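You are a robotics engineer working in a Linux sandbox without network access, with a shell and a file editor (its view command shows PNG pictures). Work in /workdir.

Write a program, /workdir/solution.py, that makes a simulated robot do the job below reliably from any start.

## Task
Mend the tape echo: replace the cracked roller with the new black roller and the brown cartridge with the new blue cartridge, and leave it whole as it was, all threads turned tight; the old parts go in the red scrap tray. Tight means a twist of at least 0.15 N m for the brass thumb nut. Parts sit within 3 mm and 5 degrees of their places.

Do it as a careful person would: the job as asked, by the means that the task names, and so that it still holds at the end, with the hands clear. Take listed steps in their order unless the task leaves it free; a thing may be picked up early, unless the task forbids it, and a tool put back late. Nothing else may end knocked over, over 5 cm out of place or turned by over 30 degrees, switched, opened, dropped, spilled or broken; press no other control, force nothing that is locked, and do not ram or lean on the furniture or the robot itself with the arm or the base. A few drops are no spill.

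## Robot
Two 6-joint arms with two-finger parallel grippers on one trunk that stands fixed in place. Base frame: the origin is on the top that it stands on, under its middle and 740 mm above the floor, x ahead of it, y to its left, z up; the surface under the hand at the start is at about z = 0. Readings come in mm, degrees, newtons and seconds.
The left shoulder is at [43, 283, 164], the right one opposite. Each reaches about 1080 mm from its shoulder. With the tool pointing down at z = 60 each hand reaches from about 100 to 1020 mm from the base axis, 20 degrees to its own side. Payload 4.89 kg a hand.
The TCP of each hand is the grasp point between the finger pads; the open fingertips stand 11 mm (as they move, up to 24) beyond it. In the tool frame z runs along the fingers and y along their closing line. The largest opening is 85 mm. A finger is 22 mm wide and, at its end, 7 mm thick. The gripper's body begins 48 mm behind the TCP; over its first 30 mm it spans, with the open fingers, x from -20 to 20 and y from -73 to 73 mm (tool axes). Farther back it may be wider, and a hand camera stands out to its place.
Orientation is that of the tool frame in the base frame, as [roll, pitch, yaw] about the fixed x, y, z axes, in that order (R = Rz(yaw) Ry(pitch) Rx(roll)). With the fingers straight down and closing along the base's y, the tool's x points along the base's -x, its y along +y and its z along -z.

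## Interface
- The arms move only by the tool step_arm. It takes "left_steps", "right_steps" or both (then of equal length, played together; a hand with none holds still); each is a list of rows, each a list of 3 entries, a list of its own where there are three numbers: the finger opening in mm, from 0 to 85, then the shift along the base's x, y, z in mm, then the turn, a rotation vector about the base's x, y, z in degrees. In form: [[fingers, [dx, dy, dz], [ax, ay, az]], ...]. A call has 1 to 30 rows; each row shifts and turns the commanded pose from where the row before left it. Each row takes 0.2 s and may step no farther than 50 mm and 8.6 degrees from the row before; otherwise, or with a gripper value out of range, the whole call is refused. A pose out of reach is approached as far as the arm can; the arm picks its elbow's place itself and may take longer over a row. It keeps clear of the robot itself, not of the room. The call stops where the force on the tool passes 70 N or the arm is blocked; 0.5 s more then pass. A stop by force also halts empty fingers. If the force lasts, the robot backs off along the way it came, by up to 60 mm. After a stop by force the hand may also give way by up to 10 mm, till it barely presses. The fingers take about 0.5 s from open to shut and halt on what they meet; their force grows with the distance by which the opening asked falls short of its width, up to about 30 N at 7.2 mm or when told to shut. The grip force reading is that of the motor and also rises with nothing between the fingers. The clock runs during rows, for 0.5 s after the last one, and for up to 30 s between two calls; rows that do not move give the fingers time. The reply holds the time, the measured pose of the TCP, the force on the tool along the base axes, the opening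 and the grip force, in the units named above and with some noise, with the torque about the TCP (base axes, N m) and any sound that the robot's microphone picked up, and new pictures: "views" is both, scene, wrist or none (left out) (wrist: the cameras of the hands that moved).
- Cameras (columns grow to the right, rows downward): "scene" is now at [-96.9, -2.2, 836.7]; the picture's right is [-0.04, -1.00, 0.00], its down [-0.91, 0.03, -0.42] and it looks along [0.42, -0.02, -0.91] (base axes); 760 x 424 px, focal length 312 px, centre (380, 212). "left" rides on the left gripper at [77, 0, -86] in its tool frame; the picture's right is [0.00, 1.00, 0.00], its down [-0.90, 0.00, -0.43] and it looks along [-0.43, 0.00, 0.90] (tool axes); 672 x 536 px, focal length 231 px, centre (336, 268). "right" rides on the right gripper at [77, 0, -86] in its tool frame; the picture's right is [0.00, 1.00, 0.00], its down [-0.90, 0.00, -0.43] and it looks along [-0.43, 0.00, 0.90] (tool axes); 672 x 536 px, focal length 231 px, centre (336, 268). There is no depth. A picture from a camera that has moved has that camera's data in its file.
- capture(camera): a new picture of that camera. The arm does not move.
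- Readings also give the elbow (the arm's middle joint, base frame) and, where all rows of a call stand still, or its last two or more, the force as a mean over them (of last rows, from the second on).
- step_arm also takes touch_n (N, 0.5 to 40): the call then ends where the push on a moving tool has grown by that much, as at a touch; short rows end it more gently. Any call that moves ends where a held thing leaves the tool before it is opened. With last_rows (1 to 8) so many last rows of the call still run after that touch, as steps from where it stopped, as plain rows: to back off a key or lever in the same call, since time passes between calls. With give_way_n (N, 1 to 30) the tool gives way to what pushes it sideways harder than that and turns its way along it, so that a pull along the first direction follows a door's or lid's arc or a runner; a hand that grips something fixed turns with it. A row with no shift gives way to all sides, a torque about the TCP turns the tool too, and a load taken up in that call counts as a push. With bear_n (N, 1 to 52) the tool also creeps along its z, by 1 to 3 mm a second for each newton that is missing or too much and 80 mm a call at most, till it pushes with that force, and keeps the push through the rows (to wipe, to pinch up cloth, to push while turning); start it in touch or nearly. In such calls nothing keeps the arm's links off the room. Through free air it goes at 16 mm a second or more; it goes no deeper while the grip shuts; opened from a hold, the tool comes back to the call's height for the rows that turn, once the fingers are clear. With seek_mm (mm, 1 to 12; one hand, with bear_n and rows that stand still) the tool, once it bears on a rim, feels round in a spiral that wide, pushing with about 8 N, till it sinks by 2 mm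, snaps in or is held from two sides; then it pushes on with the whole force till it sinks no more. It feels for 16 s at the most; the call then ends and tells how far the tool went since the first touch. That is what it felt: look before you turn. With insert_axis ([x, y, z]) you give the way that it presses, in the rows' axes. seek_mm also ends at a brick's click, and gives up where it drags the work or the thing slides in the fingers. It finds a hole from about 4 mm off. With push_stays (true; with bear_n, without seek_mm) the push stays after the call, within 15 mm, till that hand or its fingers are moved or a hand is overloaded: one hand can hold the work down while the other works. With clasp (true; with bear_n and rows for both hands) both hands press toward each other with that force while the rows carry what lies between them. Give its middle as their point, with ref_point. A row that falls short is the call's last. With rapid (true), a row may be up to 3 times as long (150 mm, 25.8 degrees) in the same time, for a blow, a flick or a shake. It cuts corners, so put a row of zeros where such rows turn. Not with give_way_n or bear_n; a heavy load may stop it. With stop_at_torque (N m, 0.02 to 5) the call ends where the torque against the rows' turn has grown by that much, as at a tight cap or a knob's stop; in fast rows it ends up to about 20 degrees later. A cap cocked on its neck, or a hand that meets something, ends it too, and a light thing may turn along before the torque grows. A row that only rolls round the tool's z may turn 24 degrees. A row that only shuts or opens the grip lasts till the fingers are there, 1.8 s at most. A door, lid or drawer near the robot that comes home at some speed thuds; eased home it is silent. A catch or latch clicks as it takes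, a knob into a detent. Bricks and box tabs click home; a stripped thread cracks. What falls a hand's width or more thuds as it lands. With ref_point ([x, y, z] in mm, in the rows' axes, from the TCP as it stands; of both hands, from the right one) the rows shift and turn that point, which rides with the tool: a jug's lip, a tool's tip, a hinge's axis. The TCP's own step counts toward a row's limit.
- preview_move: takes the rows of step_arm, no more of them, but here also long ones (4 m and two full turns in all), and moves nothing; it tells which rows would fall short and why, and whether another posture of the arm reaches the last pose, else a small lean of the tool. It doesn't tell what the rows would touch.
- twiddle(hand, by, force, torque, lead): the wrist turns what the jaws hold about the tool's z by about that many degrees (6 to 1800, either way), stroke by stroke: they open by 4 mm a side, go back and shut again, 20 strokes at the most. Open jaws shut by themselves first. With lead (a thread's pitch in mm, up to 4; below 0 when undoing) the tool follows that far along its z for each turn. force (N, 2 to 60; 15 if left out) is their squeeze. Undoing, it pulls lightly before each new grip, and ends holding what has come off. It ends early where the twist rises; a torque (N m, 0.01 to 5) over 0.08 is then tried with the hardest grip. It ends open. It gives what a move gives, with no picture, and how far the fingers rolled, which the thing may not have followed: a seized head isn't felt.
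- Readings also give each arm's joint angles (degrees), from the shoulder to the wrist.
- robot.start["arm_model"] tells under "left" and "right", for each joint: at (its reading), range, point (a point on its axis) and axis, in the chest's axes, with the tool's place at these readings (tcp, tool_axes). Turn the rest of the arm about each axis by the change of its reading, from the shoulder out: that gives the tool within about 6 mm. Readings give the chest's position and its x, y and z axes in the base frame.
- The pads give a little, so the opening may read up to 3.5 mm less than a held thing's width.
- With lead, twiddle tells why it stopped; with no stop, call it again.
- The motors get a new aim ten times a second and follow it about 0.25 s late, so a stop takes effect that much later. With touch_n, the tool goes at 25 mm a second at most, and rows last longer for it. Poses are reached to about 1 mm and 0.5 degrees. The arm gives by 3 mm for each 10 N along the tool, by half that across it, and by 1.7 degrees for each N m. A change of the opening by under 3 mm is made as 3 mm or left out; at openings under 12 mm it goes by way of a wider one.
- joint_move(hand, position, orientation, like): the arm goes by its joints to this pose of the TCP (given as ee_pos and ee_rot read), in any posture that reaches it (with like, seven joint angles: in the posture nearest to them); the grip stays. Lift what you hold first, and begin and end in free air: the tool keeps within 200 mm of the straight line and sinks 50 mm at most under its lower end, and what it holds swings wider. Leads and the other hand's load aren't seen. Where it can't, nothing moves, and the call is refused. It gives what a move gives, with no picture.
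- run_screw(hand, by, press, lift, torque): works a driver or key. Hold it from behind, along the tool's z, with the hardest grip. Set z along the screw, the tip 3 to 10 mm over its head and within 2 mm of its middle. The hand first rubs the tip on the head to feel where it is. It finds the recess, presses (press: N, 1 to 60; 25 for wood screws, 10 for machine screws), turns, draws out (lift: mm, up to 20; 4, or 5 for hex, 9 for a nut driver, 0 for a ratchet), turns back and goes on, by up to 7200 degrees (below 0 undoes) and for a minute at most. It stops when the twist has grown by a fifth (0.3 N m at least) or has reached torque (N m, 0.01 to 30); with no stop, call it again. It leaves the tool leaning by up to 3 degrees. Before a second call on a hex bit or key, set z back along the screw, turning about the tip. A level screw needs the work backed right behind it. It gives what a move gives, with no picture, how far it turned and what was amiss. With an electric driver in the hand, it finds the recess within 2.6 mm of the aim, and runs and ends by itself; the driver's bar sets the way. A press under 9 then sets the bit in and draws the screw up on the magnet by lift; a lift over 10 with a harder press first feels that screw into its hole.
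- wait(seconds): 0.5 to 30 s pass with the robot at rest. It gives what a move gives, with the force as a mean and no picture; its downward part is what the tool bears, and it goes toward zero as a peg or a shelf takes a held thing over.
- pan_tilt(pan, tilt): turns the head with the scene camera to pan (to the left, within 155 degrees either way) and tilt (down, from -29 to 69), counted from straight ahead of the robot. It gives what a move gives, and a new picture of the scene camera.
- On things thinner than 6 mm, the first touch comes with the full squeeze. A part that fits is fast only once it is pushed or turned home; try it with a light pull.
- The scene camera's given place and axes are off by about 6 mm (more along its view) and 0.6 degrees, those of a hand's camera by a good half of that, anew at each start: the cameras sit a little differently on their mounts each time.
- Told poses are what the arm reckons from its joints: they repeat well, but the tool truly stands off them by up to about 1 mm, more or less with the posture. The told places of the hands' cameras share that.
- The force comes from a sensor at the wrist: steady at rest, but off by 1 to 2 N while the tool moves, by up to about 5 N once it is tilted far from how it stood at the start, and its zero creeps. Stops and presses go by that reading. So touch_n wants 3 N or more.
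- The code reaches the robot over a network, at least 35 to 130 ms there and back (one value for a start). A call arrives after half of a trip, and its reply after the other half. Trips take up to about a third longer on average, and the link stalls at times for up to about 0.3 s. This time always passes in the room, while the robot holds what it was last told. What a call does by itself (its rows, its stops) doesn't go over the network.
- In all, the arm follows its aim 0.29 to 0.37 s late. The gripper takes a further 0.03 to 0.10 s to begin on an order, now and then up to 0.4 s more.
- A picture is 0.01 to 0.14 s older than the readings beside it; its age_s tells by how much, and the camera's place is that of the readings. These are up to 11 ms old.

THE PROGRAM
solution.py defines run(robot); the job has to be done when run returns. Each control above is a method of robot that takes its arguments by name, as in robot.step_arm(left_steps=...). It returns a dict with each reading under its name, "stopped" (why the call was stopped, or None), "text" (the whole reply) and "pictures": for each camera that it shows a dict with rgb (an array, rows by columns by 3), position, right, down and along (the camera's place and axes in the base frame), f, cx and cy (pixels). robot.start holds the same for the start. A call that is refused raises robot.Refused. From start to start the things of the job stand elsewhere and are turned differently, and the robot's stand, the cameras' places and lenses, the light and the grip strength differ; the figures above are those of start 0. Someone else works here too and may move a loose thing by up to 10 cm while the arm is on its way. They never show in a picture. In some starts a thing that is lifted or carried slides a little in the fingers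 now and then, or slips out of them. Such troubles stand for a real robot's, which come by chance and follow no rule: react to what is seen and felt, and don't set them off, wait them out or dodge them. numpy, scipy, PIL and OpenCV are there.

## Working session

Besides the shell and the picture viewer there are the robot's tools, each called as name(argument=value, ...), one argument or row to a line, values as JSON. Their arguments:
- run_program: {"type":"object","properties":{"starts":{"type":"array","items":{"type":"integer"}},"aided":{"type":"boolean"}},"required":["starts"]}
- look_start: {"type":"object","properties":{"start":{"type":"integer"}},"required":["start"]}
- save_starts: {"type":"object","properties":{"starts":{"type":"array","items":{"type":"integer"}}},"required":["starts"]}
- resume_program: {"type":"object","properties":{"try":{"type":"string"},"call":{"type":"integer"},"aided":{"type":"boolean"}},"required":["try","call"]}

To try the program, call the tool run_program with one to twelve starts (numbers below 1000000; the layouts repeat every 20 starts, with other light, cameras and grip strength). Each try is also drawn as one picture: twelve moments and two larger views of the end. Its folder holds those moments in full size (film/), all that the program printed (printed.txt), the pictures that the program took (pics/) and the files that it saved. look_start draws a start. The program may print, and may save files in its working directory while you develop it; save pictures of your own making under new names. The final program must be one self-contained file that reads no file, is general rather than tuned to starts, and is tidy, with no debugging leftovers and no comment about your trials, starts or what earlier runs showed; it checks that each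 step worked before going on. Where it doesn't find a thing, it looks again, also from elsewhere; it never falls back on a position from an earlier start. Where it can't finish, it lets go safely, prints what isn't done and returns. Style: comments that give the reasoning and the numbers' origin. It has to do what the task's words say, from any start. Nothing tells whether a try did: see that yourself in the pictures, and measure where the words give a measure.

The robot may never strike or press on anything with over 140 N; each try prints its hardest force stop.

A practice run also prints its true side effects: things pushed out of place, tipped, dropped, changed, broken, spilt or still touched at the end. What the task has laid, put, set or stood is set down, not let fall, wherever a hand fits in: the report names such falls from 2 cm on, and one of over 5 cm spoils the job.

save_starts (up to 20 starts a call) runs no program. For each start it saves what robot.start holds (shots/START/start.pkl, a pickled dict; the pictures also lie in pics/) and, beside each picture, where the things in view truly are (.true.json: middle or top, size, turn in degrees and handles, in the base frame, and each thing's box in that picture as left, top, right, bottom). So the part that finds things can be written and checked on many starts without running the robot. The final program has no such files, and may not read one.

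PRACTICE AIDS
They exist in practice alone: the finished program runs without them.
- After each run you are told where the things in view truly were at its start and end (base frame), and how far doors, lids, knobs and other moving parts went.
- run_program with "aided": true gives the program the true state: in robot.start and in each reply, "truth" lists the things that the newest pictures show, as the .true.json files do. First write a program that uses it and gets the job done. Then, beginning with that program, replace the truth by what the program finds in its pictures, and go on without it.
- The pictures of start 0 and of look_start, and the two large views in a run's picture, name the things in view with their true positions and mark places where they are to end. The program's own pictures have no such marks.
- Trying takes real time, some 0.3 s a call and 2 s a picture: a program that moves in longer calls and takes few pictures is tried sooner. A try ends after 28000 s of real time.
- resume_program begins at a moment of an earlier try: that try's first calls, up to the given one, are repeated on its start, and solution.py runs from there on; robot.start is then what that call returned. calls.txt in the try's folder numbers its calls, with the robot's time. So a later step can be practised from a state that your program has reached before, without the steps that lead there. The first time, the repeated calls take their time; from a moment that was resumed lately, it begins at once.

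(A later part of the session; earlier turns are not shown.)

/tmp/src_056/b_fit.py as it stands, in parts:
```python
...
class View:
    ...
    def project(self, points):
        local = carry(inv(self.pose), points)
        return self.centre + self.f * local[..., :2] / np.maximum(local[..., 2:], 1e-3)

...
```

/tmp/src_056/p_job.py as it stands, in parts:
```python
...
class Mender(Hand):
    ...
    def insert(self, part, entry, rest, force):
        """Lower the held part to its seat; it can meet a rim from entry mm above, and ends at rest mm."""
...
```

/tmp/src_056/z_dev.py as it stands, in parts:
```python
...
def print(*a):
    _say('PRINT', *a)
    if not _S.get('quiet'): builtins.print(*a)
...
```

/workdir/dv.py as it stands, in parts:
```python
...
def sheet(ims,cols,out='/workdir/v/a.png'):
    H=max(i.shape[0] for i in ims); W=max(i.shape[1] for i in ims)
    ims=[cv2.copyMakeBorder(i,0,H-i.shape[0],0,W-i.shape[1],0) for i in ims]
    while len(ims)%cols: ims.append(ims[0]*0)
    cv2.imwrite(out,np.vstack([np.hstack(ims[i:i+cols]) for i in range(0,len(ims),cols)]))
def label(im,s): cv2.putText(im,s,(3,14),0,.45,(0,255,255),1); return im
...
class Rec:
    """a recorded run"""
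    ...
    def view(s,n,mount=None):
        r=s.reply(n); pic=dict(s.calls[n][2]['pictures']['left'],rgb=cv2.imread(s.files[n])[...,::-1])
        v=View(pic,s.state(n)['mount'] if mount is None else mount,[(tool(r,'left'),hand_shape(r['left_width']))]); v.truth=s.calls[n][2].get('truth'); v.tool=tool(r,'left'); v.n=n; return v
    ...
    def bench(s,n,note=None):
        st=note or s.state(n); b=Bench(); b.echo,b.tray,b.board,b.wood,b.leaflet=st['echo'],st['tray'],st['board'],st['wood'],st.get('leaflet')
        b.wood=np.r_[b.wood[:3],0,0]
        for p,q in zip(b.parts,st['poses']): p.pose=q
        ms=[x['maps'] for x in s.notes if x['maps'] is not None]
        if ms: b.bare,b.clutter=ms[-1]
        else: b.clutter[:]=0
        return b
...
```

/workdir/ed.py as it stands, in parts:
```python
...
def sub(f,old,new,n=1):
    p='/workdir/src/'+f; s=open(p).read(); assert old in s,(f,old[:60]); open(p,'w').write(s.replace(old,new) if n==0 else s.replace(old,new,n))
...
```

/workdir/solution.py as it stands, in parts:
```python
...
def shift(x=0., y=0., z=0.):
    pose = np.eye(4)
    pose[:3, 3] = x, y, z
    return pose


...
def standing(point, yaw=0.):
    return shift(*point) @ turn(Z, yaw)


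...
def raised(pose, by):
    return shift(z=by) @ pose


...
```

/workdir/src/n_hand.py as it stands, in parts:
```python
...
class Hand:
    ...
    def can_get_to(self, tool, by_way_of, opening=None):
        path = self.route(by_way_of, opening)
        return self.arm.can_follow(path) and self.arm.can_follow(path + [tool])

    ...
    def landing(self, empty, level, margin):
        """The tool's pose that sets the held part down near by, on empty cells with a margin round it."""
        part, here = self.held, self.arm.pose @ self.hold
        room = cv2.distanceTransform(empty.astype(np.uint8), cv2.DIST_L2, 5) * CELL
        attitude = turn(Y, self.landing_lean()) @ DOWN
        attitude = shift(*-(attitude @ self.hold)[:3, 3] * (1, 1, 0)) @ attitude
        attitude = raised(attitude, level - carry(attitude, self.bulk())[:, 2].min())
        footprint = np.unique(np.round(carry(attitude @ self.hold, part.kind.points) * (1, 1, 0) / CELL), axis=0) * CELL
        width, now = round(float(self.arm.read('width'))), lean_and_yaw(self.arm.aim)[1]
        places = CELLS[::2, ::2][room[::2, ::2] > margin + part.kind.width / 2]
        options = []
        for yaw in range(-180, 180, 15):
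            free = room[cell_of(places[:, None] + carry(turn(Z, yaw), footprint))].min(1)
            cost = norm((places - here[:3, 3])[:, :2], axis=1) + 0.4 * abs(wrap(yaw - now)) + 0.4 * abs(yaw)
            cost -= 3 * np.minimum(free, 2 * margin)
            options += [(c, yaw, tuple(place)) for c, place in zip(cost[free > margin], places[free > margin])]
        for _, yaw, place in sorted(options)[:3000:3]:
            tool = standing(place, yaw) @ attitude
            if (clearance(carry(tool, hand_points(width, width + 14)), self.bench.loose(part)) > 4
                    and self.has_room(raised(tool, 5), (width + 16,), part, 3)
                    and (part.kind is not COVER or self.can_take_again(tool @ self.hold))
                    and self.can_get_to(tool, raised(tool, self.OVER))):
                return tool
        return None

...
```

```bash
cd /workdir; for s in 63314 63417; do echo == $s; sed -n '/DROP cover/,$p' runs/059_start$s/log.txt | grep -E "^  \*" | cut -c1-150 | head -20; done; echo == 63209;  sed -n '/DROP cover/,$p' runs/059_start63209/log.txt | grep -E "^  \*|PRINT|touch_n|heard|preview|reach" | cut -c1-200 | head -48
```

```text
== 63314
  * 185 DROP cover 0.00 [363.8  -0.9 175.9] tilt 0.1 yaw -2.4 | err [86.7 13.1 48.5] t0 y-95.0
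  * 195 inspect cover 0.14 [200.   -5.5  86. ] tilt 0.0 yaw 113.8 | err [-168.     1.5   15.6] t90 y-95.0
  * 210 inspect cover 0.14 [200.7 -37.3  97.2] tilt 23.7 yaw -120.0 | err [-162.7  -23.5   28.5] t90 y-95.0
  * 216 inspect cover 0.10 [198.2 -40.2  92.3] tilt 7.2 yaw 7.3 | err [-169.8  -35.8   22. ] t90 y-95.0
  * 222 inspect cover 0.09 [404.4  25.5  65.5] tilt 67.8 yaw -4.7 | err [17.6 33.4  7.8] t90 y-95.0
  * 228 inspect cover 0.11 [335.7  49.7 111.2] tilt 56.9 yaw 89.4 | err [-49.4  57.2  50. ] t90 y-95.0
  * 234 inspect cover 0.08 [337.3  50.4 110.5] tilt 51.8 yaw 82.5 | err [-46.6  58.8  47.8] t90 y-95.0
  * 240 inspect cover 0.10 [412.   40.1  95.2] tilt 25.4 yaw -3.6 | err [35.3 47.3 26.7] t90 y-95.0
  * 246 inspect cover 0.09 [403.9 -15.6  85.4] tilt 55.9 yaw -1.6 | err [19.  -8.3 24. ] t90 y-95.0
  * 270 inspect cover 0.16 [278.3  35.1 120.9] tilt 24.4 yaw 73.2 | err [-89.9  33.7  52.3] t90 y-95.0
  * 276 inspect cover 0.32 [436.9 -48.2  58.2] tilt 91.3 yaw -119.1 | err [ 48.5 -41.    8.7] t90 y-95.0
  * 282 inspect cover 0.08 [232.1 264.5  68.1] tilt 36.5 yaw 179.8 | err [-123.7  271.5    1.7] t90 y-95.0
  * 288 inspect cover 0.17 [250.1 182.8  73.2] tilt 14.2 yaw -0.4 | err [-116.4  185.     3.4] t90 y-95.0
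  * 294 inspect cover 0.27 [382.3 -55.7 100.4] tilt 90.2 yaw 87.3 | err [ -6.  -47.8  50.5] t90 y-95.0
  * 300 inspect cover 0.12 [378.1 -75.3 107.2] tilt 24.8 yaw -90.8 | err [  9.7 -59.8  38.7] t90 y-95.0
  * 306 inspect cover 0.11 [281.   20.  112.6] tilt 60.8 yaw 84.5 | err [-104.7   29.1   52.6] t90 y-95.0
  * 306 trace Traceback (most recent call last):
== 63417
  * 182 DROP cover 0.00 [349.7  97.5 175. ] tilt 0.2 yaw 8.9 | err [88.8  9.5 47.6] t0 y-84.0
  * 192 inspect cover 0.07 [372.7  -1.8  82.4] tilt 46.2 yaw -72.7 | err [ -3.6 -88.1  26.3] t134 y-84.0
  * 207 inspect cover 0.06 [279.5 270.8  93.1] tilt 21.2 yaw 14.0 | err [-103.3  167.    32.1] t134 y-84.0
  * 213 inspect cover 0.13 [253.4 116.8 110.4] tilt 35.3 yaw 4.9 | err [-126.2   27.    51.8] t134 y-84.0
  * 219 inspect cover 0.08 [374.3  31.1 107.9] tilt 22.7 yaw 90.6 | err [ -1.7 -77.8  47. ] t134 y-84.0
  * 231 inspect cover 0.08 [ 263.3 -627.2   69. ] tilt 54.9 yaw -90.7 | err [-112.8 -711.5   15.3] t134 y-84.0
  * 237 inspect cover 0.12 [367.  192.6  78.6] tilt 63.4 yaw 106.8 | err [-9.5 73.3 27.5] t134 y-84.0
  * 261 inspect cover 0.13 [ 350.3 -198.9   88.9] tilt 27.2 yaw 6.9 | err [ -27.2 -290.7   28.8] t134 y-84.0
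  * 267 inspect cover 0.23 [230.6 264.1 120.7] tilt 54.9 yaw 152.5 | err [-153.2  148.3   66.9] t134 y-84.0
  * 273 inspect cover 0.15 [419.1  39.6  92.6] tilt 62.1 yaw 138.0 | err [ 55.1 -74.9  41.1] t134 y-84.0
  * 279 inspect cover 0.09 [257.4  56.8  86.6] tilt 56.6 yaw -123.5 | err [-110.5  -29.2   33.4] t134 y-84.0
  * 285 inspect cover 0.08 [281.1 256.1  98. ] tilt 56.8 yaw 8.0 | err [-111.3  150.5   44.9] t134 y-84.0
  * 291 inspect cover 0.12 [367.4   9.9 129.9] tilt 23.5 yaw -86.4 | err [ -7.3 -83.1  69.2] t134 y-84.0
  * 297 inspect cover 0.06 [267.4  18.4 119.3] tilt 57.1 yaw -55.2 | err [-94.9 -72.3  66.2] t134 y-84.0
  * 297 trace Traceback (most recent call last):
== 63209
  * 205 DROP cover 0.00 [366.  -84.2 174.9] tilt 0.1 yaw -2.8 | err [ 96.  -26.2  47.5] t0 y-88.0
PRINT Trying again: DROP.
  * 215 inspect cover 0.22 [ 537.6 -125.8   64.2] tilt 0.0 yaw 87.7 | err [ 79.6 -36.8  16.8] t180 y-92.0
  * 230 inspect cover 0.87 [458.  -88.4   6.4] tilt 180.0 yaw 177.7 | err [ 0.   0.6 -0.2] t180 y-92.0
  * 236 confirm cover 0.93 [458.2 -88.7   6.4] tilt 179.9 yaw 177.8 | err [ 0.2  0.3 -0.2] t180 y-92.0
238 t493 step 9 touch_n=6 [439.2, -186.5, 61.9] [-179.9, -36.0, -2.1] F [1.2, 1.9, -1.0] w 17.2 
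  * 239 confirm cover 0.85 [457.9 -88.9   6.3] tilt 179.9 yaw 177.7 | err [-0.1  0.2 -0.3] t180 y-92.0
  * 241 hold cover 0.88 [458.  -87.9   5.8] tilt 179.6 yaw 178.1 | err [-0.1  1.  -0.8] t180 y-92.0 [-0.08  0.65  0.52 -0.45 -0.17 -0.42]
242 t497 step 4 touch_n=25.0 [440.3, -186.6, 76.0] [179.6, -35.9, -1.8] F [1.5, 1.2, -2.6] w 3.2 
249 t510 step 6 touch_n=4 [441.1, 117.4, 64.2] [-179.8, 54.2, 150.3] F [0.8, 2.9, -0.4] w 2.8 stopped in row 6 (left hand): the force on the tool changed by as much as was asked; the c
  * 257 inspect cover 0.64 [445.2   2.7  51. ] tilt 89.5 yaw -176.2 | err [-0.5  0.9  0.8] t90 y61.0
  * 263 inspect cover 0.83 [445.3   2.7  50.3] tilt 89.8 yaw 128.7 | err [-0.4  0.8  0.2] t90 y61.0
  * 268 confirm cover 0.35 [445.2   2.5  49.6] tilt 89.8 yaw 133.5 | err [-0.5  0.6 -0.4] t90 y61.0
PRINT Trying again: the cover has moved.
  * 276 inspect cover 0.85 [445.8   2.8  50.4] tilt 89.9 yaw -83.2 | err [0.  0.9 0.4] t90 y61.0
  * 276 done take off the cover  
  * 282 inspect cover 0.84 [445.8   2.7  50.7] tilt 89.9 yaw 84.1 | err [0.1 0.8 0.6] t90 y61.0
  * 287 confirm cover 0.50 [445.8   2.6  51.2] tilt 89.9 yaw 107.2 | err [0.  0.7 1.2] t90 y61.0
289 t675 step 9 touch_n=6 [448.7, 114.6, 67.6] [-179.7, 44.7, 150.3] F [0.8, 2.5, -1.6] w 16.8 
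  * 290 confirm cover 0.48 [445.6   2.4  51.6] tilt 89.9 yaw 126.5 | err [-0.1  0.4  1.6] t90 y61.0
  * 292 hold cover 0.54 [448.8   1.5  49.2] tilt 90.9 yaw -31.1 | err [ 3.2 -1.2 -0.5] t90 y60.0 [-1.49 -0.38  3.2  -0.69 -1.05  0.35]
293 t679 step 4 touch_n=25.0 [448.6, 114.4, 82.4] [-179.7, 44.7, 150.3] F [1.2, 2.6, -2.8] w 2.8 
299 t687 step 6 touch_n=4 [443.5, 107.8, 67.4] [-179.8, 44.8, 150.3] F [1.3, 2.5, -0.9] w 2.8 stopped in row 6 (left hand): the force on the tool changed by as much as was asked; the c
  * 307 inspect cover 0.85 [440.6  -3.   50.7] tilt 89.9 yaw -99.2 | err [-0.1  1.2  0.6] t90 y60.0
  * 312 confirm cover 0.54 [440.8  -2.8  51.5] tilt 89.9 yaw 100.6 | err [0.  1.4 1.4] t90 y60.0
314 t735 step 9 touch_n=6 [444.1, 108.6, 69.2] [179.8, 45.2, 149.7] F [0.5, 3.2, -1.5] w 16.8 
  * 315 confirm cover 0.46 [440.6  -3.   51.8] tilt 89.9 yaw -156.9 | err [-0.1  1.1  1.7] t90 y60.0
  * 317 hold cover 0.59 [443.9  -4.2  49.6] tilt 90.1 yaw -85.2 | err [ 3.3 -1.  -0.4] t90 y60.0 [-1.88 -0.54  3.47 -0.3  -0.19  0.26]
318 t738 step 4 touch_n=25.0 [444.2, 108.6, 83.8] [-180.0, 45.2, 149.9] F [1.4, 2.4, -3.0] w 3.2 
324 t757 step 6 touch_n=4 [494.9, 376.9, 68.9] [-179.7, 45.5, 165.0] F [2.1, 3.1, -0.5] w 2.8 stopped in row 6 (left hand): the force on the tool changed by as much as was asked; the c
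326 t759 step 4 [492.9, 377.4, 71.2] [-179.8, 45.5, 165.0] F [2.5, 3.1, -1.2] w 14.8  left hand out of reach, approached as far as the arm can: row 1 (row 1: the arm would meet the robot's body; s
PRINT Trying again: out of reach.
327 preview left hand would fall short: row 1, 2, 3 (row 1: the arm would meet the robot's body; short by 10.0 mm and 0.0 degrees; no clear posture reaches the last pose from here; it does with the to
  * 333 inspect cover 0.83 [567.5 256.2   7.5] tilt 175.8 yaw -169.6 | err [ 0.5  1.2 -0.2] t176 y100.0
  * 339 inspect cover 0.85 [566.9 256.1   7.3] tilt 176.3 yaw -169.6 | err [ 0.1  1.1 -0.3] t176 y100.0
  * 344 confirm cover 0.63 [566.5 256.    7.3] tilt 176.3 yaw 10.7 | err [-0.4  1.  -0.3] t176 y100.0
346 t841 step 8 touch_n=6 [528.8, 352.1, 53.1] [-175.3, 46.9, -166.1] F [1.8, 2.6, -1.2] w 17.2 
  * 347 confirm cover 0.88 [567.8 256.2   7.3] tilt 176.3 yaw 10.6 | err [ 0.9  1.1 -0.3] t176 y100.0
  * 349 hold cover 0.75 [567.4 256.5   7.2] tilt 176.0 yaw 9.8 | err [ 0.5  0.6 -0.5] t176 y100.0 [-0.34 -0.27  0.12 -0.42 -0.19  0.87]
350 t844 step 4 touch_n=25.0 [528.7, 351.6, 68.5] [-175.1, 47.1, -166.0] F [2.7, 2.6, -2.4] w 3.2 
356 t853 step 6 touch_n=4 [515.5, 358.3, 68.9] [-179.8, -44.3, -179.9] F [0.4, -1.3, 3.7] w 2.8 stopped in row 6 (left hand): the force on the tool changed by as much as was asked; the c
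  * 364 inspect cover 0.88 [463.9 260.7  50.4] tilt 89.8 yaw 140.2 | err [0.3 0.7 0.3] t90 y90.0
  * 369 confirm cover 0.89 [463.9 260.6  49.6] tilt 89.9 yaw 140.4 | err [ 0.3  0.6 -0.4] t90 y90.0
371 t901 step 8 touch_n=6 [452.8, 260.5, 69.9] [180.0, 35.9, -179.7] F [1.6, 1.7, -0.7] w 34.8 
  * 372 confirm cover 0.79 [463.9 260.8  49.6] tilt 89.9 yaw -152.0 | err [-0.7  0.8 -0.4] t90 y90.0
  * 374 hold cover 0.91 [464.8 261.6  49.2] tilt 90.0 yaw 96.1 | err [ 0.2  0.7 -0.8] t90 y90.0 [ 0.36 -0.95 -0.88 -0.12  0.07 -0.2 ]
375 t905 step 4 touch_n=25.0 [452.5, 260.7, 84.4] [180.0, 35.8, -179.7] F [1.5, 2.6, -2.1] w 21.6 
381 t914 step 6 touch_n=4 [462.7, 354.0, 59.1] [179.6, -54.0, -134.4] F [0.2, 0.5, 2.5] w 21.6 stopped in row 6 (left hand): the force on the tool changed by as much as was asked; the c
```

```bash
cd /workdir; cat > /tmp/h3.py <<'E'
import sys; sys.path.insert(0,'/workdir')
from dv import *
ims=[]
def im_of(v,c,crop=460,sc=1.5):
    im=cv2.resize((255*(np.clip(v.rgb,0,255)[...,::-1]/255)**.8).astype('u1'),None,fx=sc,fy=sc,interpolation=cv2.INTER_CUBIC)
    c=np.round(v.project(np.array(c,float))*sc).astype(int); return label(cv2.getRectSubPix(im,(crop,crop),(float(c[0]),float(c[1])))[::-1,::-1].copy(),str(v.n))
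for run,c in (('059_start63314',(368,-7,50)),('059_start63417',(376,101,42))):
    R=Rec(run); n=[x for x in R.notes if x['tag']=='DROP'][0]['n']; caps=[k for k in R.caps if k>n][:4]
    for k in caps: v=R.view(k); ims.append(im_of(v,c))
    print([t for t in v.truth if 'cover' in t['name'] or 'leaflet' in t['name']], R.bench(n).leaflet[:3,3])
sheet(ims,4)
E
python3 /tmp/h3.py
```

```text
[{'name': 'cream head cover', 'centre': [368.0, -7.0, 50.0], 'size': [200.0, 100.0, 54.0], 'yaw': -95.0, 'tilt': 90, 'foot_top_z': [0.0, 100.0]}, {'name': 'tape echo leaflet', 'centre': [484.0, -21.0, 133.0], 'size': [420.0, 193.0, 265.0], 'yaw': -90.0, 'tilt': 0, 'foot_top_z': [0.0, 265.0]}] [380.04 -18.67  -0.03]
[{'name': 'cream head cover', 'centre': [376.0, 101.0, 42.0], 'size': [200.0, 100.0, 54.0], 'yaw': -84.0, 'tilt': 134, 'foot_top_z': [-12.0, 97.0]}, {'name': 'tape echo leaflet', 'centre': [485.0, 68.0, 133.0], 'size': [420.0, 193.0, 265.0], 'yaw': -90.0, 'tilt': 0, 'foot_top_z': [0.0, 265.0]}] [381.37  68.34  -0.92]
```

View /workdir/v/a.png

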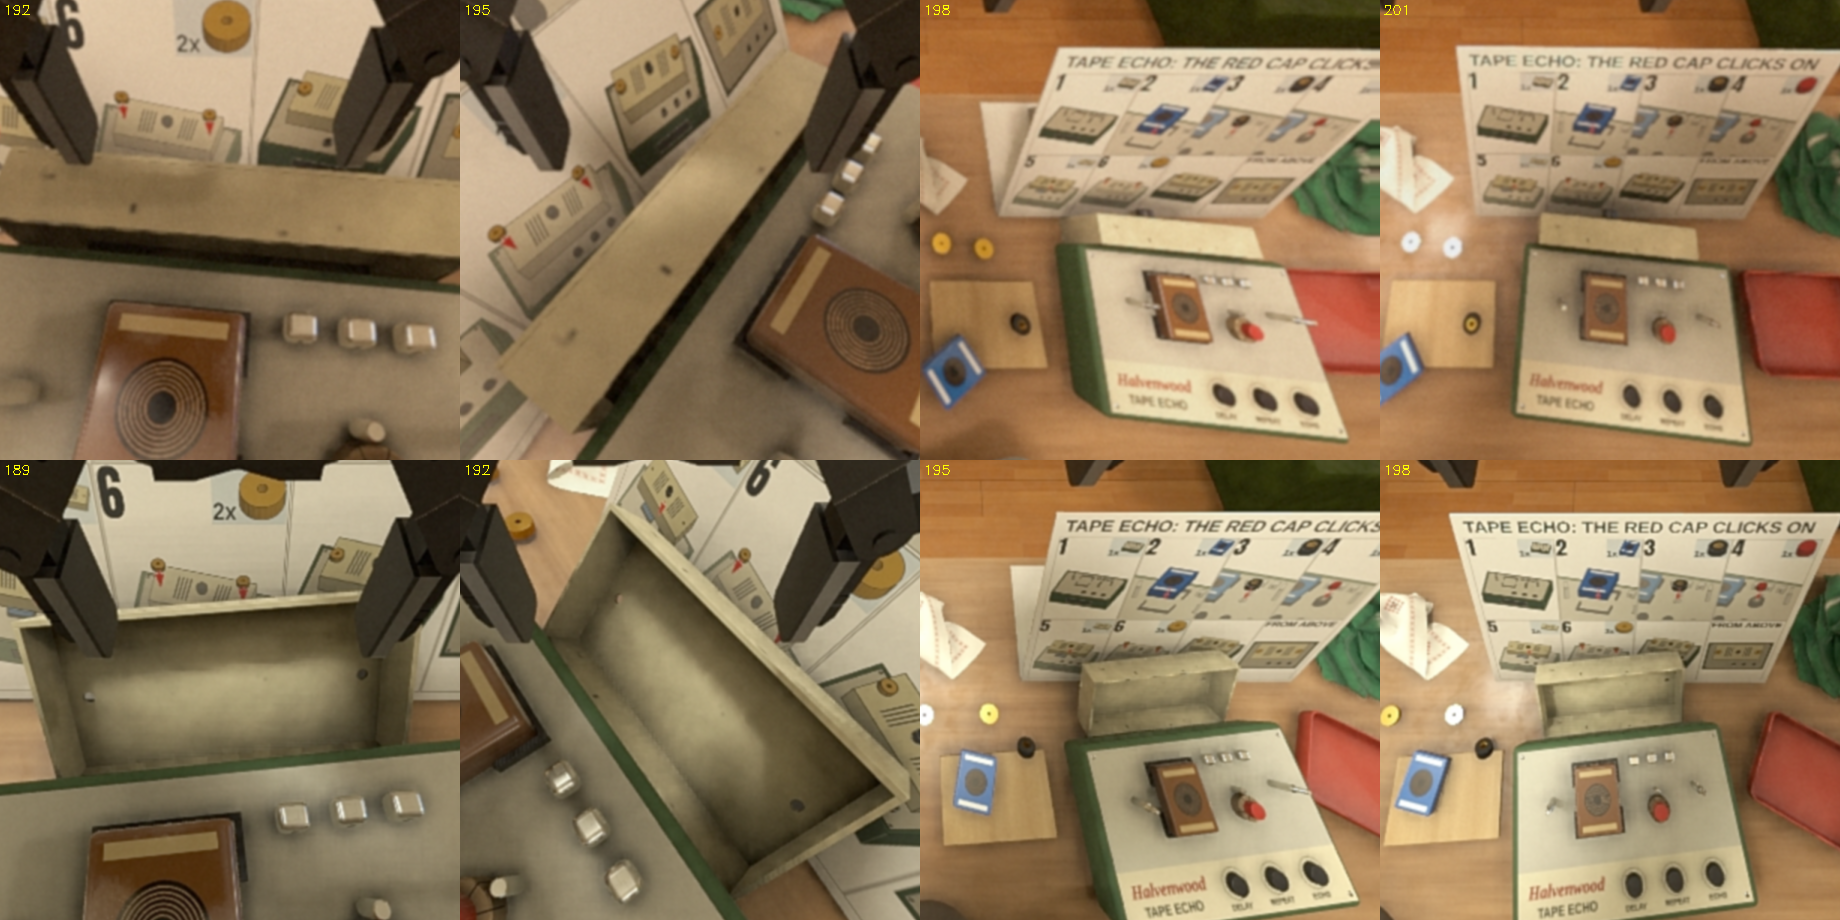

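```bash
cd /workdir; cat > /tmp/e.py <<'E'
import sys; sys.path.insert(0,'/workdir')
from ed import *
sub('n_hand.py','''            tool = standing(place, yaw) @ attitude
''','''            tool = standing(place, yaw) @ attitude
            there_and_away = tool, tool @ shift(z=-self.HOVER)
''')
sub('n_hand.py','''                    and self.can_get_to(tool, raised(tool, self.OVER))):''','''                    and all(self.can_get_to(pose, raised(tool, self.OVER)) for pose in there_and_away)):''')
E
python3 /tmp/e.py; ./build.sh final; python3 /tmp/lint.py; grep -n -E "note\(|pickle|open\(|truth|development" solution.py; awk 'length>120' solution.py | wc -l; cp solution.py /tmp/final_060.py; rm -rf /tmp/src_060; cp -r src /tmp/src_060; diff /tmp/final_056.py solution.py | grep -c '^[<>]'
```

```text
2135 solution.py
unused arg board_edges eye
unused arg leaflet_edges eye
0
112
```

run_program(
  starts=[90208,100001,100103,100205,100307,100408,100510,100612,100714,100817,100919],
)

```text
start 90208: the program ran to its end; ended at 979 s after 630 calls; force stops 0; side effects: none; picture: runs/060_start90208/film.png
truly, at the start (base frame, mm): green tape echo middle [225.0, -59.0, 65.0], turned -98.0 degrees; new black roller middle [364.0, 161.0, 15.0], turned 144.0 degrees; blue cartridge middle [443.0, 242.0, 18.0], turned 14.0 degrees; cream head cover middle [252.0, -63.0, 107.0], turned -98.0 degrees; brass thumb nut middle [265.0, 21.0, 122.0], turned -98.0 degrees; brass thumb nut middle [240.0, -147.0, 122.0], turned -98.0 degrees; scrap tray top [400.0, -321.0, 4.0], turned -112.0 degrees; tape echo leaflet middle [631.0, -75.0, 133.0], turned -92.0 degrees; spares board middle [400.0, 180.0, 4.0], turned -90.0 degrees; red scrap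 tray middle [400.0, -321.0, 13.0], turned -112.0 degrees; green t-shirt middle [616.0, -447.0, 34.0], its own corners (two of the hem, then the upper outer ends) [[547.0, -447.0, 2.0], [604.0, -447.0, 1.0], [645.0, -541.0, 1.0], [557.0, -365.0, 5.0]], the middle of its top edge [707.0, -452.0, 2.0], 21% lying open; napkin middle [632.0, 312.0, 18.0], its own corners [[656.0, 421.0, 1.0], [612.0, 339.0, 2.0], [596.0, 180.0, 1.0], [684.0, 289.0, 1.0]], 26% lying open
truly, at the end (base frame, mm): green tape echo middle [225.0, -58.0, 65.0], turned -98.0 degrees; cream head cover middle [253.0, -63.0, 107.0], turned -98.0 degrees; brass thumb nut middle [265.0, 21.0, 122.0], turned -34.0 degrees; brass thumb nut middle [240.0, -147.0, 122.0], turned -126.0 degrees; cracked roller middle [384.0, -276.0, 11.0], turned -102.0 degrees; brown cartridge middle [392.0, -341.0, 14.0], turned -90.0 degrees; scrap tray top [400.0, -321.0, 4.0], turned -112.0 degrees
Trying again: stopped in row 6 (left hand): the held thing left the tool; the commanded pose is now the measured one.
The tape echo is mended, and the old parts are in the tray.

start 100001: the program ran to its end; ended at 931 s after 609 calls; force stops 0; side effects: none; picture: runs/060_start100001/film.png
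truly, at the start (base frame, mm): green tape echo middle [268.0, -62.0, 65.0], turned -102.0 degrees; new black roller middle [335.0, 162.0, 15.0], turned 32.0 degrees; blue cartridge middle [316.0, 256.0, 18.0], turned -9.0 degrees; cream head cover middle [295.0, -68.0, 107.0], turned -102.0 degrees; brass thumb nut middle [313.0, 15.0, 122.0], turned -102.0 degrees; brass thumb nut middle [277.0, -151.0, 122.0], turned -102.0 degrees; scrap tray top [255.0, -328.0, 4.0], turned -89.0 degrees; tape echo leaflet middle [530.0, -70.0, 133.0], turned -90.0 degrees; napkin middle [532.0, 312.0, 18.0], its own corners [[556.0, 421.0, 1.0], [512.0, 339.0, 2.0], [496.0, 180.0, 1.0], [584.0, 289.0, 1.0]], 26% lying open; green t-shirt middle [516.0, -447.0, 34.0], its own corners (two of the hem, then the upper outer ends) [[447.0, -447.0, 2.0], [504.0, -447.0, 1.0], [545.0, -541.0, 1.0], [457.0, -365.0, 5.0]], the middle of its top edge [607.0, -452.0, 2.0], 21% lying open; red scrap tray middle [255.0, -328.0, 13.0], turned -89.0 degrees; spares board middle [297.0, 189.0, 4.0], turned -94.0 degrees
truly, at the end (base frame, mm): green tape echo middle [268.0, -62.0, 65.0], turned -102.0 degrees; cream head cover middle [295.0, -68.0, 107.0], turned -103.0 degrees; brass thumb nut middle [313.0, 15.0, 122.0], turned -31.0 degrees; brass thumb nut middle [277.0, -151.0, 122.0], turned -47.0 degrees; cracked roller middle [272.0, -292.0, 11.0], turned -90.0 degrees; brown cartridge middle [255.0, -348.0, 14.0], turned -105.0 degrees; scrap tray top [255.0, -328.0, 4.0], turned -89.0 degrees
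The tape echo is mended, and the old parts are in the tray.

start 100103: the program ran to its end; ended at 1130 s after 744 calls; force stops 0; side effects: none; picture: runs/060_start100103/film.png
truly, at the start (base frame, mm): green tape echo middle [286.0, 31.0, 65.0], turned -93.0 degrees; new black roller middle [402.0, 259.0, 15.0], turned 96.0 degrees; blue cartridge middle [322.0, 325.0, 18.0], turned -105.0 degrees; cream head cover middle [314.0, 30.0, 107.0], turned -93.0 degrees; brass thumb nut middle [318.0, 115.0, 122.0], turned -93.0 degrees; brass thumb nut middle [310.0, -55.0, 122.0], turned -93.0 degrees; scrap tray top [323.0, -228.0, 4.0], turned -117.0 degrees; napkin middle [582.0, 412.0, 18.0], its own corners [[606.0, 521.0, 1.0], [562.0, 439.0, 2.0], [546.0, 280.0, 1.0], [634.0, 389.0, 1.0]], 26% lying open; tape echo leaflet middle [585.0, 51.0, 133.0], turned -90.0 degrees; spares board middle [351.0, 285.0, 4.0], turned -86.0 degrees; green t-shirt middle [566.0, -347.0, 34.0], its own corners (two of the hem, then the upper outer ends) [[497.0, -347.0, 2.0], [554.0, -347.0, 1.0], [594.0, -441.0, 1.0], [507.0, -265.0, 5.0]], the middle of its top edge [657.0, -353.0, 2.0], 21% lying open; red scrap tray middle [323.0, -228.0, 13.0], turned -117.0 degrees
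truly, at the end (base frame, mm): green tape echo middle [286.0, 31.0, 65.0], turned -93.0 degrees; cream head cover middle [314.0, 31.0, 107.0], turned -93.0 degrees; brass thumb nut middle [318.0, 115.0, 122.0], turned -84.0 degrees; brass thumb nut middle [310.0, -55.0, 122.0], turned -33.0 degrees; cracked roller middle [327.0, -188.0, 11.0], turned -59.0 degrees; brown cartridge middle [320.0, -245.0, 14.0], turned -120.0 degrees; scrap tray top [323.0, -228.0, 4.0], turned -117.0 degrees; tape echo leaflet middle [585.0, 51.0, 133.0], turned -90.0 degrees
Trying again: stopped in row 10 (left hand): the held thing left the tool; the commanded pose is now the measured one.
The tape echo is mended, and the old parts are in the tray.

start 100205: the program ran to its end; ended at 979 s after 664 calls; force stops 0; side effects: none; picture: runs/060_start100205/film.png
truly, at the start (base frame, mm): green tape echo middle [235.0, -68.0, 65.0], turned -98.0 degrees; new black roller middle [444.0, 103.0, 12.0], turned 172.0 degrees; blue cartridge middle [252.0, 256.0, 10.0], turned -20.0 degrees; cream head cover middle [263.0, -71.0, 107.0], turned -98.0 degrees; brass thumb nut middle [275.0, 13.0, 122.0], turned -98.0 degrees; brass thumb nut middle [252.0, -156.0, 122.0], turned -98.0 degrees; scrap tray top [362.0, -306.0, 4.0], turned -92.0 degrees; green t-shirt middle [616.0, -447.0, 34.0], its own corners (two of the hem, then the upper outer ends) [[547.0, -447.0, 2.0], [604.0, -447.0, 1.0], [645.0, -541.0, 1.0], [557.0, -365.0, 5.0]], the middle of its top edge [707.0, -452.0, 2.0], 21% lying open; tape echo leaflet middle [633.0, -68.0, 133.0], turned -91.0 degrees; red scrap tray middle [362.0, -306.0, 13.0], turned -92.0 degrees; spares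 board middle [432.0, 185.0, 4.0], turned -96.0 degrees
truly, at the end (base frame, mm): green tape echo middle [235.0, -68.0, 65.0], turned -98.0 degrees; cream head cover middle [262.0, -71.0, 107.0], turned -97.0 degrees; brass thumb nut middle [274.0, 13.0, 122.0], turned -29.0 degrees; brass thumb nut middle [251.0, -156.0, 122.0], turned -44.0 degrees; cracked roller middle [353.0, -268.0, 11.0], turned -89.0 degrees; brown cartridge middle [345.0, -333.0, 14.0], turned -90.0 degrees; scrap tray top [362.0, -306.0, 4.0], turned -92.0 degrees
The tape echo is mended, and the old parts are in the tray.

start 100307: the program ran to its end; ended at 926 s after 611 calls; force stops 0; side effects: none; picture: runs/060_start100307/film.png
truly, at the start (base frame, mm): green tape echo middle [266.0, -68.0, 65.0], turned -95.0 degrees; new black roller middle [366.0, 185.0, 15.0], turned -91.0 degrees; blue cartridge middle [422.0, 255.0, 18.0], turned -59.0 degrees; cream head cover middle [294.0, -70.0, 107.0], turned -95.0 degrees; brass thumb nut middle [302.0, 14.0, 122.0], turned -95.0 degrees; brass thumb nut middle [287.0, -155.0, 122.0], turned -95.0 degrees; scrap tray top [400.0, -330.0, 4.0], turned -79.0 degrees; green t-shirt middle [616.0, -447.0, 34.0], its own corners (two of the hem, then the upper outer ends) [[547.0, -447.0, 2.0], [604.0, -447.0, 1.0], [645.0, -541.0, 1.0], [557.0, -365.0, 5.0]], the middle of its top edge [707.0, -452.0, 2.0], 21% lying open; tape echo leaflet middle [630.0, -77.0, 133.0], turned -90.0 degrees; red scrap tray middle [400.0, -330.0, 13.0], turned -79.0 degrees; spares board middle [415.0, 186.0, 4.0], turned -93.0 degrees; napkin middle [632.0, 312.0, 18.0], its own corners [[656.0, 421.0, 1.0],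 [612.0, 339.0, 2.0], [596.0, 180.0, 1.0], [684.0, 289.0, 1.0]], 26% lying open
truly, at the end (base frame, mm): green tape echo middle [266.0, -68.0, 65.0], turned -95.0 degrees; cream head cover middle [295.0, -70.0, 107.0], turned -95.0 degrees; brass thumb nut middle [302.0, 15.0, 122.0], turned -59.0 degrees; brass thumb nut middle [287.0, -155.0, 122.0], turned -46.0 degrees; cracked roller middle [393.0, -292.0, 11.0], turned -89.0 degrees; brown cartridge middle [417.0, -349.0, 14.0], turned -75.0 degrees; scrap tray top [400.0, -330.0, 4.0], turned -79.0 degrees
The tape echo is mended, and the old parts are in the tray.

start 100408: the program ran to its end; ended at 960 s after 605 calls; force stops 0; side effects: none; picture: runs/060_start100408/film.png
truly, at the start (base frame, mm): green tape echo middle [225.0, -59.0, 65.0], turned -99.0 degrees; new black roller middle [364.0, 161.0, 15.0], turned 144.0 degrees; blue cartridge middle [443.0, 242.0, 18.0], turned 14.0 degrees; cream head cover middle [252.0, -63.0, 107.0], turned -99.0 degrees; brass thumb nut middle [265.0, 21.0, 122.0], turned -99.0 degrees; brass thumb nut middle [240.0, -147.0, 122.0], turned -99.0 degrees; scrap tray top [400.0, -321.0, 4.0], turned -112.0 degrees; green t-shirt middle [616.0, -447.0, 34.0], its own corners (two of the hem, then the upper outer ends) [[547.0, -447.0, 2.0], [604.0, -447.0, 1.0], [644.0, -541.0, 1.0], [557.0, -365.0, 5.0]], the middle of its top edge [707.0, -453.0, 2.0], 21% lying open; tape echo leaflet middle [631.0, -75.0, 133.0], turned -92.0 degrees; spares board middle [400.0, 180.0, 4.0], turned -90.0 degrees; red scrap tray middle [400.0, -321.0, 13.0], turned -112.0 degrees
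truly, at the end (base frame, mm): green tape echo middle [225.0, -59.0, 65.0], turned -98.0 degrees; cream head cover middle [253.0, -64.0, 107.0], turned -99.0 degrees; brass thumb nut middle [265.0, 21.0, 122.0], turned 55.0 degrees; brass thumb nut middle [240.0, -147.0, 122.0], turned -55.0 degrees; cracked roller middle [391.0, -276.0, 11.0], turned -104.0 degrees; brown cartridge middle [392.0, -340.0, 14.0], turned -105.0 degrees; scrap tray top [400.0, -321.0, 4.0], turned -112.0 degrees
The tape echo is mended, and the old parts are in the tray.

start 100510: the program ran to its end; ended at 1005 s after 619 calls; force stops 0; side effects: none; picture: runs/060_start100510/film.png
truly, at the start (base frame, mm): green tape echo middle [178.0, -78.0, 65.0], turned -82.0 degrees; new black roller middle [272.0, 168.0, 15.0], turned 73.0 degrees; blue cartridge middle [312.0, 245.0, 18.0], turned 133.0 degrees; cream head cover middle [206.0, -74.0, 107.0], turned -82.0 degrees; brass thumb nut middle [194.0, 10.0, 122.0], turned -82.0 degrees; brass thumb nut middle [217.0, -158.0, 122.0], turned -82.0 degrees; scrap tray top [326.0, -326.0, 4.0], turned -102.0 degrees; tape echo leaflet middle [530.0, -70.0, 133.0], turned -90.0 degrees; green t-shirt middle [516.0, -447.0, 34.0], its own corners (two of the hem, then the upper outer ends) [[447.0, -447.0, 2.0], [504.0, -447.0, 1.0], [544.0, -541.0, 1.0], [457.0, -365.0, 5.0]], the middle of its top edge [607.0, -453.0, 2.0], 21% lying open; napkin middle [532.0, 312.0, 18.0], its own corners [[556.0, 421.0, 1.0], [512.0, 339.0, 2.0], [496.0, 180.0, 1.0], [584.0, 289.0, 1.0]], 26% lying open
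truly, at the end (base frame, mm): green tape echo middle [178.0, -78.0, 65.0], turned -82.0 degrees; cream head cover middle [205.0, -73.0, 107.0], turned -82.0 degrees; brass thumb nut middle [194.0, 10.0, 122.0], turned -28.0 degrees; brass thumb nut middle [217.0, -158.0, 122.0], turned 111.0 degrees; cracked roller middle [304.0, -284.0, 11.0], turned -75.0 degrees; brown cartridge middle [328.0, -340.0, 14.0], turned -90.0 degrees; scrap tray top [326.0, -326.0, 4.0], turned -102.0 degrees
The tape echo is mended, and the old parts are in the tray.

start 100612: the program ran to its end; ended at 1061 s after 673 calls; force stops 0; side effects: none; picture: runs/060_start100612/film.png
truly, at the start (base frame, mm): green tape echo middle [189.0, 35.0, 65.0], turned -77.0 degrees; new black roller middle [216.0, 283.0, 15.0], turned 73.0 degrees; blue cartridge middle [243.0, 352.0, 16.0], turned 75.0 degrees; cream head cover middle [216.0, 42.0, 107.0], turned -77.0 degrees; brass thumb nut middle [197.0, 125.0, 122.0], turned -77.0 degrees; brass thumb nut middle [235.0, -41.0, 122.0], turned -77.0 degrees; scrap tray top [226.0, -229.0, 4.0], turned -108.0 degrees; napkin middle [432.0, 412.0, 18.0], its own corners [[456.0, 521.0, 1.0], [412.0, 439.0, 2.0], [396.0, 280.0, 1.0], [484.0, 389.0, 1.0]], 26% lying open; tape echo leaflet middle [430.0, 30.0, 133.0], turned -90.0 degrees; green t-shirt middle [416.0, -347.0, 34.0], its own corners (two of the hem, then the upper outer ends) [[347.0, -347.0, 2.0], [404.0, -347.0, 1.0], [444.0, -441.0, 1.0], [357.0, -265.0, 5.0]], the middle of its top edge [507.0, -353.0, 2.0], 21% lying open
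truly, at the end (base frame, mm): green tape echo middle [189.0, 36.0, 65.0], turned -77.0 degrees; cream head cover middle [216.0, 43.0, 107.0], turned -77.0 degrees; brass thumb nut middle [197.0, 125.0, 122.0], turned -33.0 degrees; brass thumb nut middle [236.0, -41.0, 122.0], turned -4.0 degrees; cracked roller middle [249.0, -197.0, 11.0], turned -74.0 degrees; brown cartridge middle [216.0, -244.0, 14.0], turned -90.0 degrees; scrap tray top [226.0, -229.0, 4.0], turned -108.0 degrees; tape echo leaflet middle [430.0, 30.0, 133.0], turned -90.0 degrees
The tape echo is mended, and the old parts are in the tray.

start 100714: the program ran to its end; ended at 991 s after 639 calls; force stops 0; side effects: none; picture: runs/060_start100714/film.png
truly, at the start (base frame, mm): green tape echo middle [249.0, -13.0, 65.0], turned -95.0 degrees; new black roller middle [250.0, 185.0, 15.0], turned -90.0 degrees; blue cartridge middle [202.0, 284.0, 18.0], turned 34.0 degrees; cream head cover middle [277.0, -15.0, 107.0], turned -95.0 degrees; brass thumb nut middle [285.0, 69.0, 122.0], turned -95.0 degrees; brass thumb nut middle [269.0, -100.0, 122.0], turned -95.0 degrees; scrap tray top [254.0, -271.0, 4.0], turned -92.0 degrees; tape echo leaflet middle [480.0, -20.0, 133.0], turned -90.0 degrees; green t-shirt middle [466.0, -397.0, 34.0], its own corners (two of the hem, then the upper outer ends) [[397.0, -397.0, 2.0], [454.0, -397.0, 1.0], [494.0, -491.0, 1.0], [407.0, -315.0, 5.0]], the middle of its top edge [557.0, -403.0, 2.0], 21% lying open; napkin middle [482.0, 362.0, 18.0], its own corners [[506.0, 471.0, 1.0], [462.0, 389.0, 2.0], [446.0, 230.0, 1.0], [534.0, 339.0, 1.0]], 26% lying open
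truly, at the end (base frame, mm): green tape echo middle [249.0, -13.0, 65.0], turned -95.0 degrees; cream head cover middle [277.0, -15.0, 107.0], turned -95.0 degrees; brass thumb nut middle [285.0, 69.0, 122.0], turned -33.0 degrees; brass thumb nut middle [269.0, -100.0, 122.0], turned 42.0 degrees; cracked roller middle [265.0, -236.0, 11.0], turned -74.0 degrees; brown cartridge middle [249.0, -293.0, 14.0], turned -60.0 degrees; scrap tray top [254.0, -271.0, 4.0], turned -92.0 degrees; tape echo leaflet middle [480.0, -20.0, 133.0], turned -90.0 degrees
The tape echo is mended, and the old parts are in the tray.

start 100817: the program ran to its end; ended at 1059 s after 666 calls; force stops 0; side effects: none; picture: runs/060_start100817/film.png
truly, at the start (base frame, mm): green tape echo middle [233.0, 85.0, 65.0], turned -84.0 degrees; new black roller middle [301.0, 282.0, 13.0], turned -121.0 degrees; blue cartridge middle [262.0, 357.0, 18.0], turned -102.0 degrees; cream head cover middle [261.0, 88.0, 107.0], turned -84.0 degrees; brass thumb nut middle [252.0, 173.0, 122.0], turned -84.0 degrees; brass thumb nut middle [269.0, 4.0, 122.0], turned -84.0 degrees; scrap tray top [264.0, -176.0, 4.0], turned -118.0 degrees; tape echo leaflet middle [482.0, 68.0, 133.0], turned -90.0 degrees; napkin middle [482.0, 462.0, 18.0], its own corners [[506.0, 571.0, 1.0], [462.0, 489.0, 2.0], [446.0, 330.0, 1.0], [534.0, 439.0, 1.0]], 26% lying open; spares board middle [244.0, 328.0, 4.0], turned -87.0 degrees; green t-shirt middle [466.0, -297.0, 34.0], its own corners (two of the hem, then the upper outer ends) [[397.0, -297.0, 2.0], [454.0, -297.0, 1.0], [494.0, -391.0, 1.0], [407.0, -215.0, 5.0]], the middle of its top edge [557.0, -303.0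, 2.0], 21% lying open
truly, at the end (base frame, mm): green tape echo middle [233.0, 86.0, 65.0], turned -84.0 degrees; cream head cover middle [261.0, 89.0, 107.0], turned -84.0 degrees; brass thumb nut middle [252.0, 173.0, 122.0], turned -44.0 degrees; brass thumb nut middle [269.0, 4.0, 122.0], turned -41.0 degrees; cracked roller middle [264.0, -132.0, 11.0], turned -74.0 degrees; brown cartridge middle [248.0, -187.0, 14.0], turned -105.0 degrees; scrap tray top [264.0, -176.0, 4.0], turned -118.0 degrees; tape echo leaflet middle [482.0, 68.0, 133.0], turned -90.0 degrees
The tape echo is mended, and the old parts are in the tray.

start 100919: the program ran to its end; ended at 995 s after 653 calls; force stops 0; side effects: none; picture: runs/060_start100919/film.png
truly, at the start (base frame, mm): green tape echo middle [242.0, -67.0, 65.0], turned -91.0 degrees; new black roller middle [418.0, 112.0, 15.0], turned -5.0 degrees; blue cartridge middle [388.0, 223.0, 18.0], turned 86.0 degrees; cream head cover middle [270.0, -67.0, 107.0], turned -91.0 degrees; brass thumb nut middle [272.0, 18.0, 122.0], turned -91.0 degrees; brass thumb nut middle [269.0, -152.0, 122.0], turned -91.0 degrees; scrap tray top [392.0, -314.0, 4.0], turned -81.0 degrees; tape echo leaflet middle [630.0, -70.0, 133.0], turned -90.0 degrees; spares board middle [413.0, 178.0, 4.0], turned -77.0 degrees; napkin middle [632.0, 312.0, 18.0], its own corners [[656.0, 421.0, 1.0], [612.0, 339.0, 2.0], [596.0, 180.0, 1.0], [684.0, 289.0, 1.0]], 26% lying open; green t-shirt middle [616.0, -447.0, 34.0], its own corners (two of the hem, then the upper outer ends) [[547.0, -447.0, 2.0], [604.0, -447.0, 1.0], [645.0, -541.0, 1.0], [557.0, -365.0, 5.0]], the middle of its top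 edge [707.0, -452.0, 2.0], 21% lying open
truly, at the end (base frame, mm): green tape echo middle [242.0, -66.0, 65.0], turned -91.0 degrees; cream head cover middle [271.0, -67.0, 107.0], turned -91.0 degrees; brass thumb nut middle [271.0, 18.0, 122.0], turned -61.0 degrees; brass thumb nut middle [269.0, -152.0, 122.0], turned -49.0 degrees; cracked roller middle [369.0, -275.0, 11.0], turned -119.0 degrees; brown cartridge middle [394.0, -331.0, 14.0], turned -90.0 degrees; scrap tray top [392.0, -314.0, 4.0], turned -81.0 degrees
Trying again: the fingers met something above the new roller.
Trying again: the fingers met something above the new roller.
The tape echo is mended, and the old parts are in the tray.
```

```bash
cd /workdir; cmp solution.py /tmp/final_060.py && echo same; python3 deck.py runs/060_*; ls runs/060_start100919; grep -c twiddle runs/060_*/calls.txt; tail -n 3 runs/060_start100919/printed.txt
```

```text
same
calls.txt
film
film.png
pics
printed.txt
solution.py
runs/060_start100001/calls.txt:4
runs/060_start100103/calls.txt:4
runs/060_start100205/calls.txt:4
runs/060_start100307/calls.txt:4
runs/060_start100408/calls.txt:4
runs/060_start100510/calls.txt:4
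runs/060_start100612/calls.txt:4
runs/060_start100714/calls.txt:4
runs/060_start100817/calls.txt:4
runs/060_start100919/calls.txt:4
runs/060_start90208/calls.txt:4
Trying again: the fingers met something above the new roller.
Trying again: the fingers met something above the new roller.
The tape echo is mended, and the old parts are in the tray.
```

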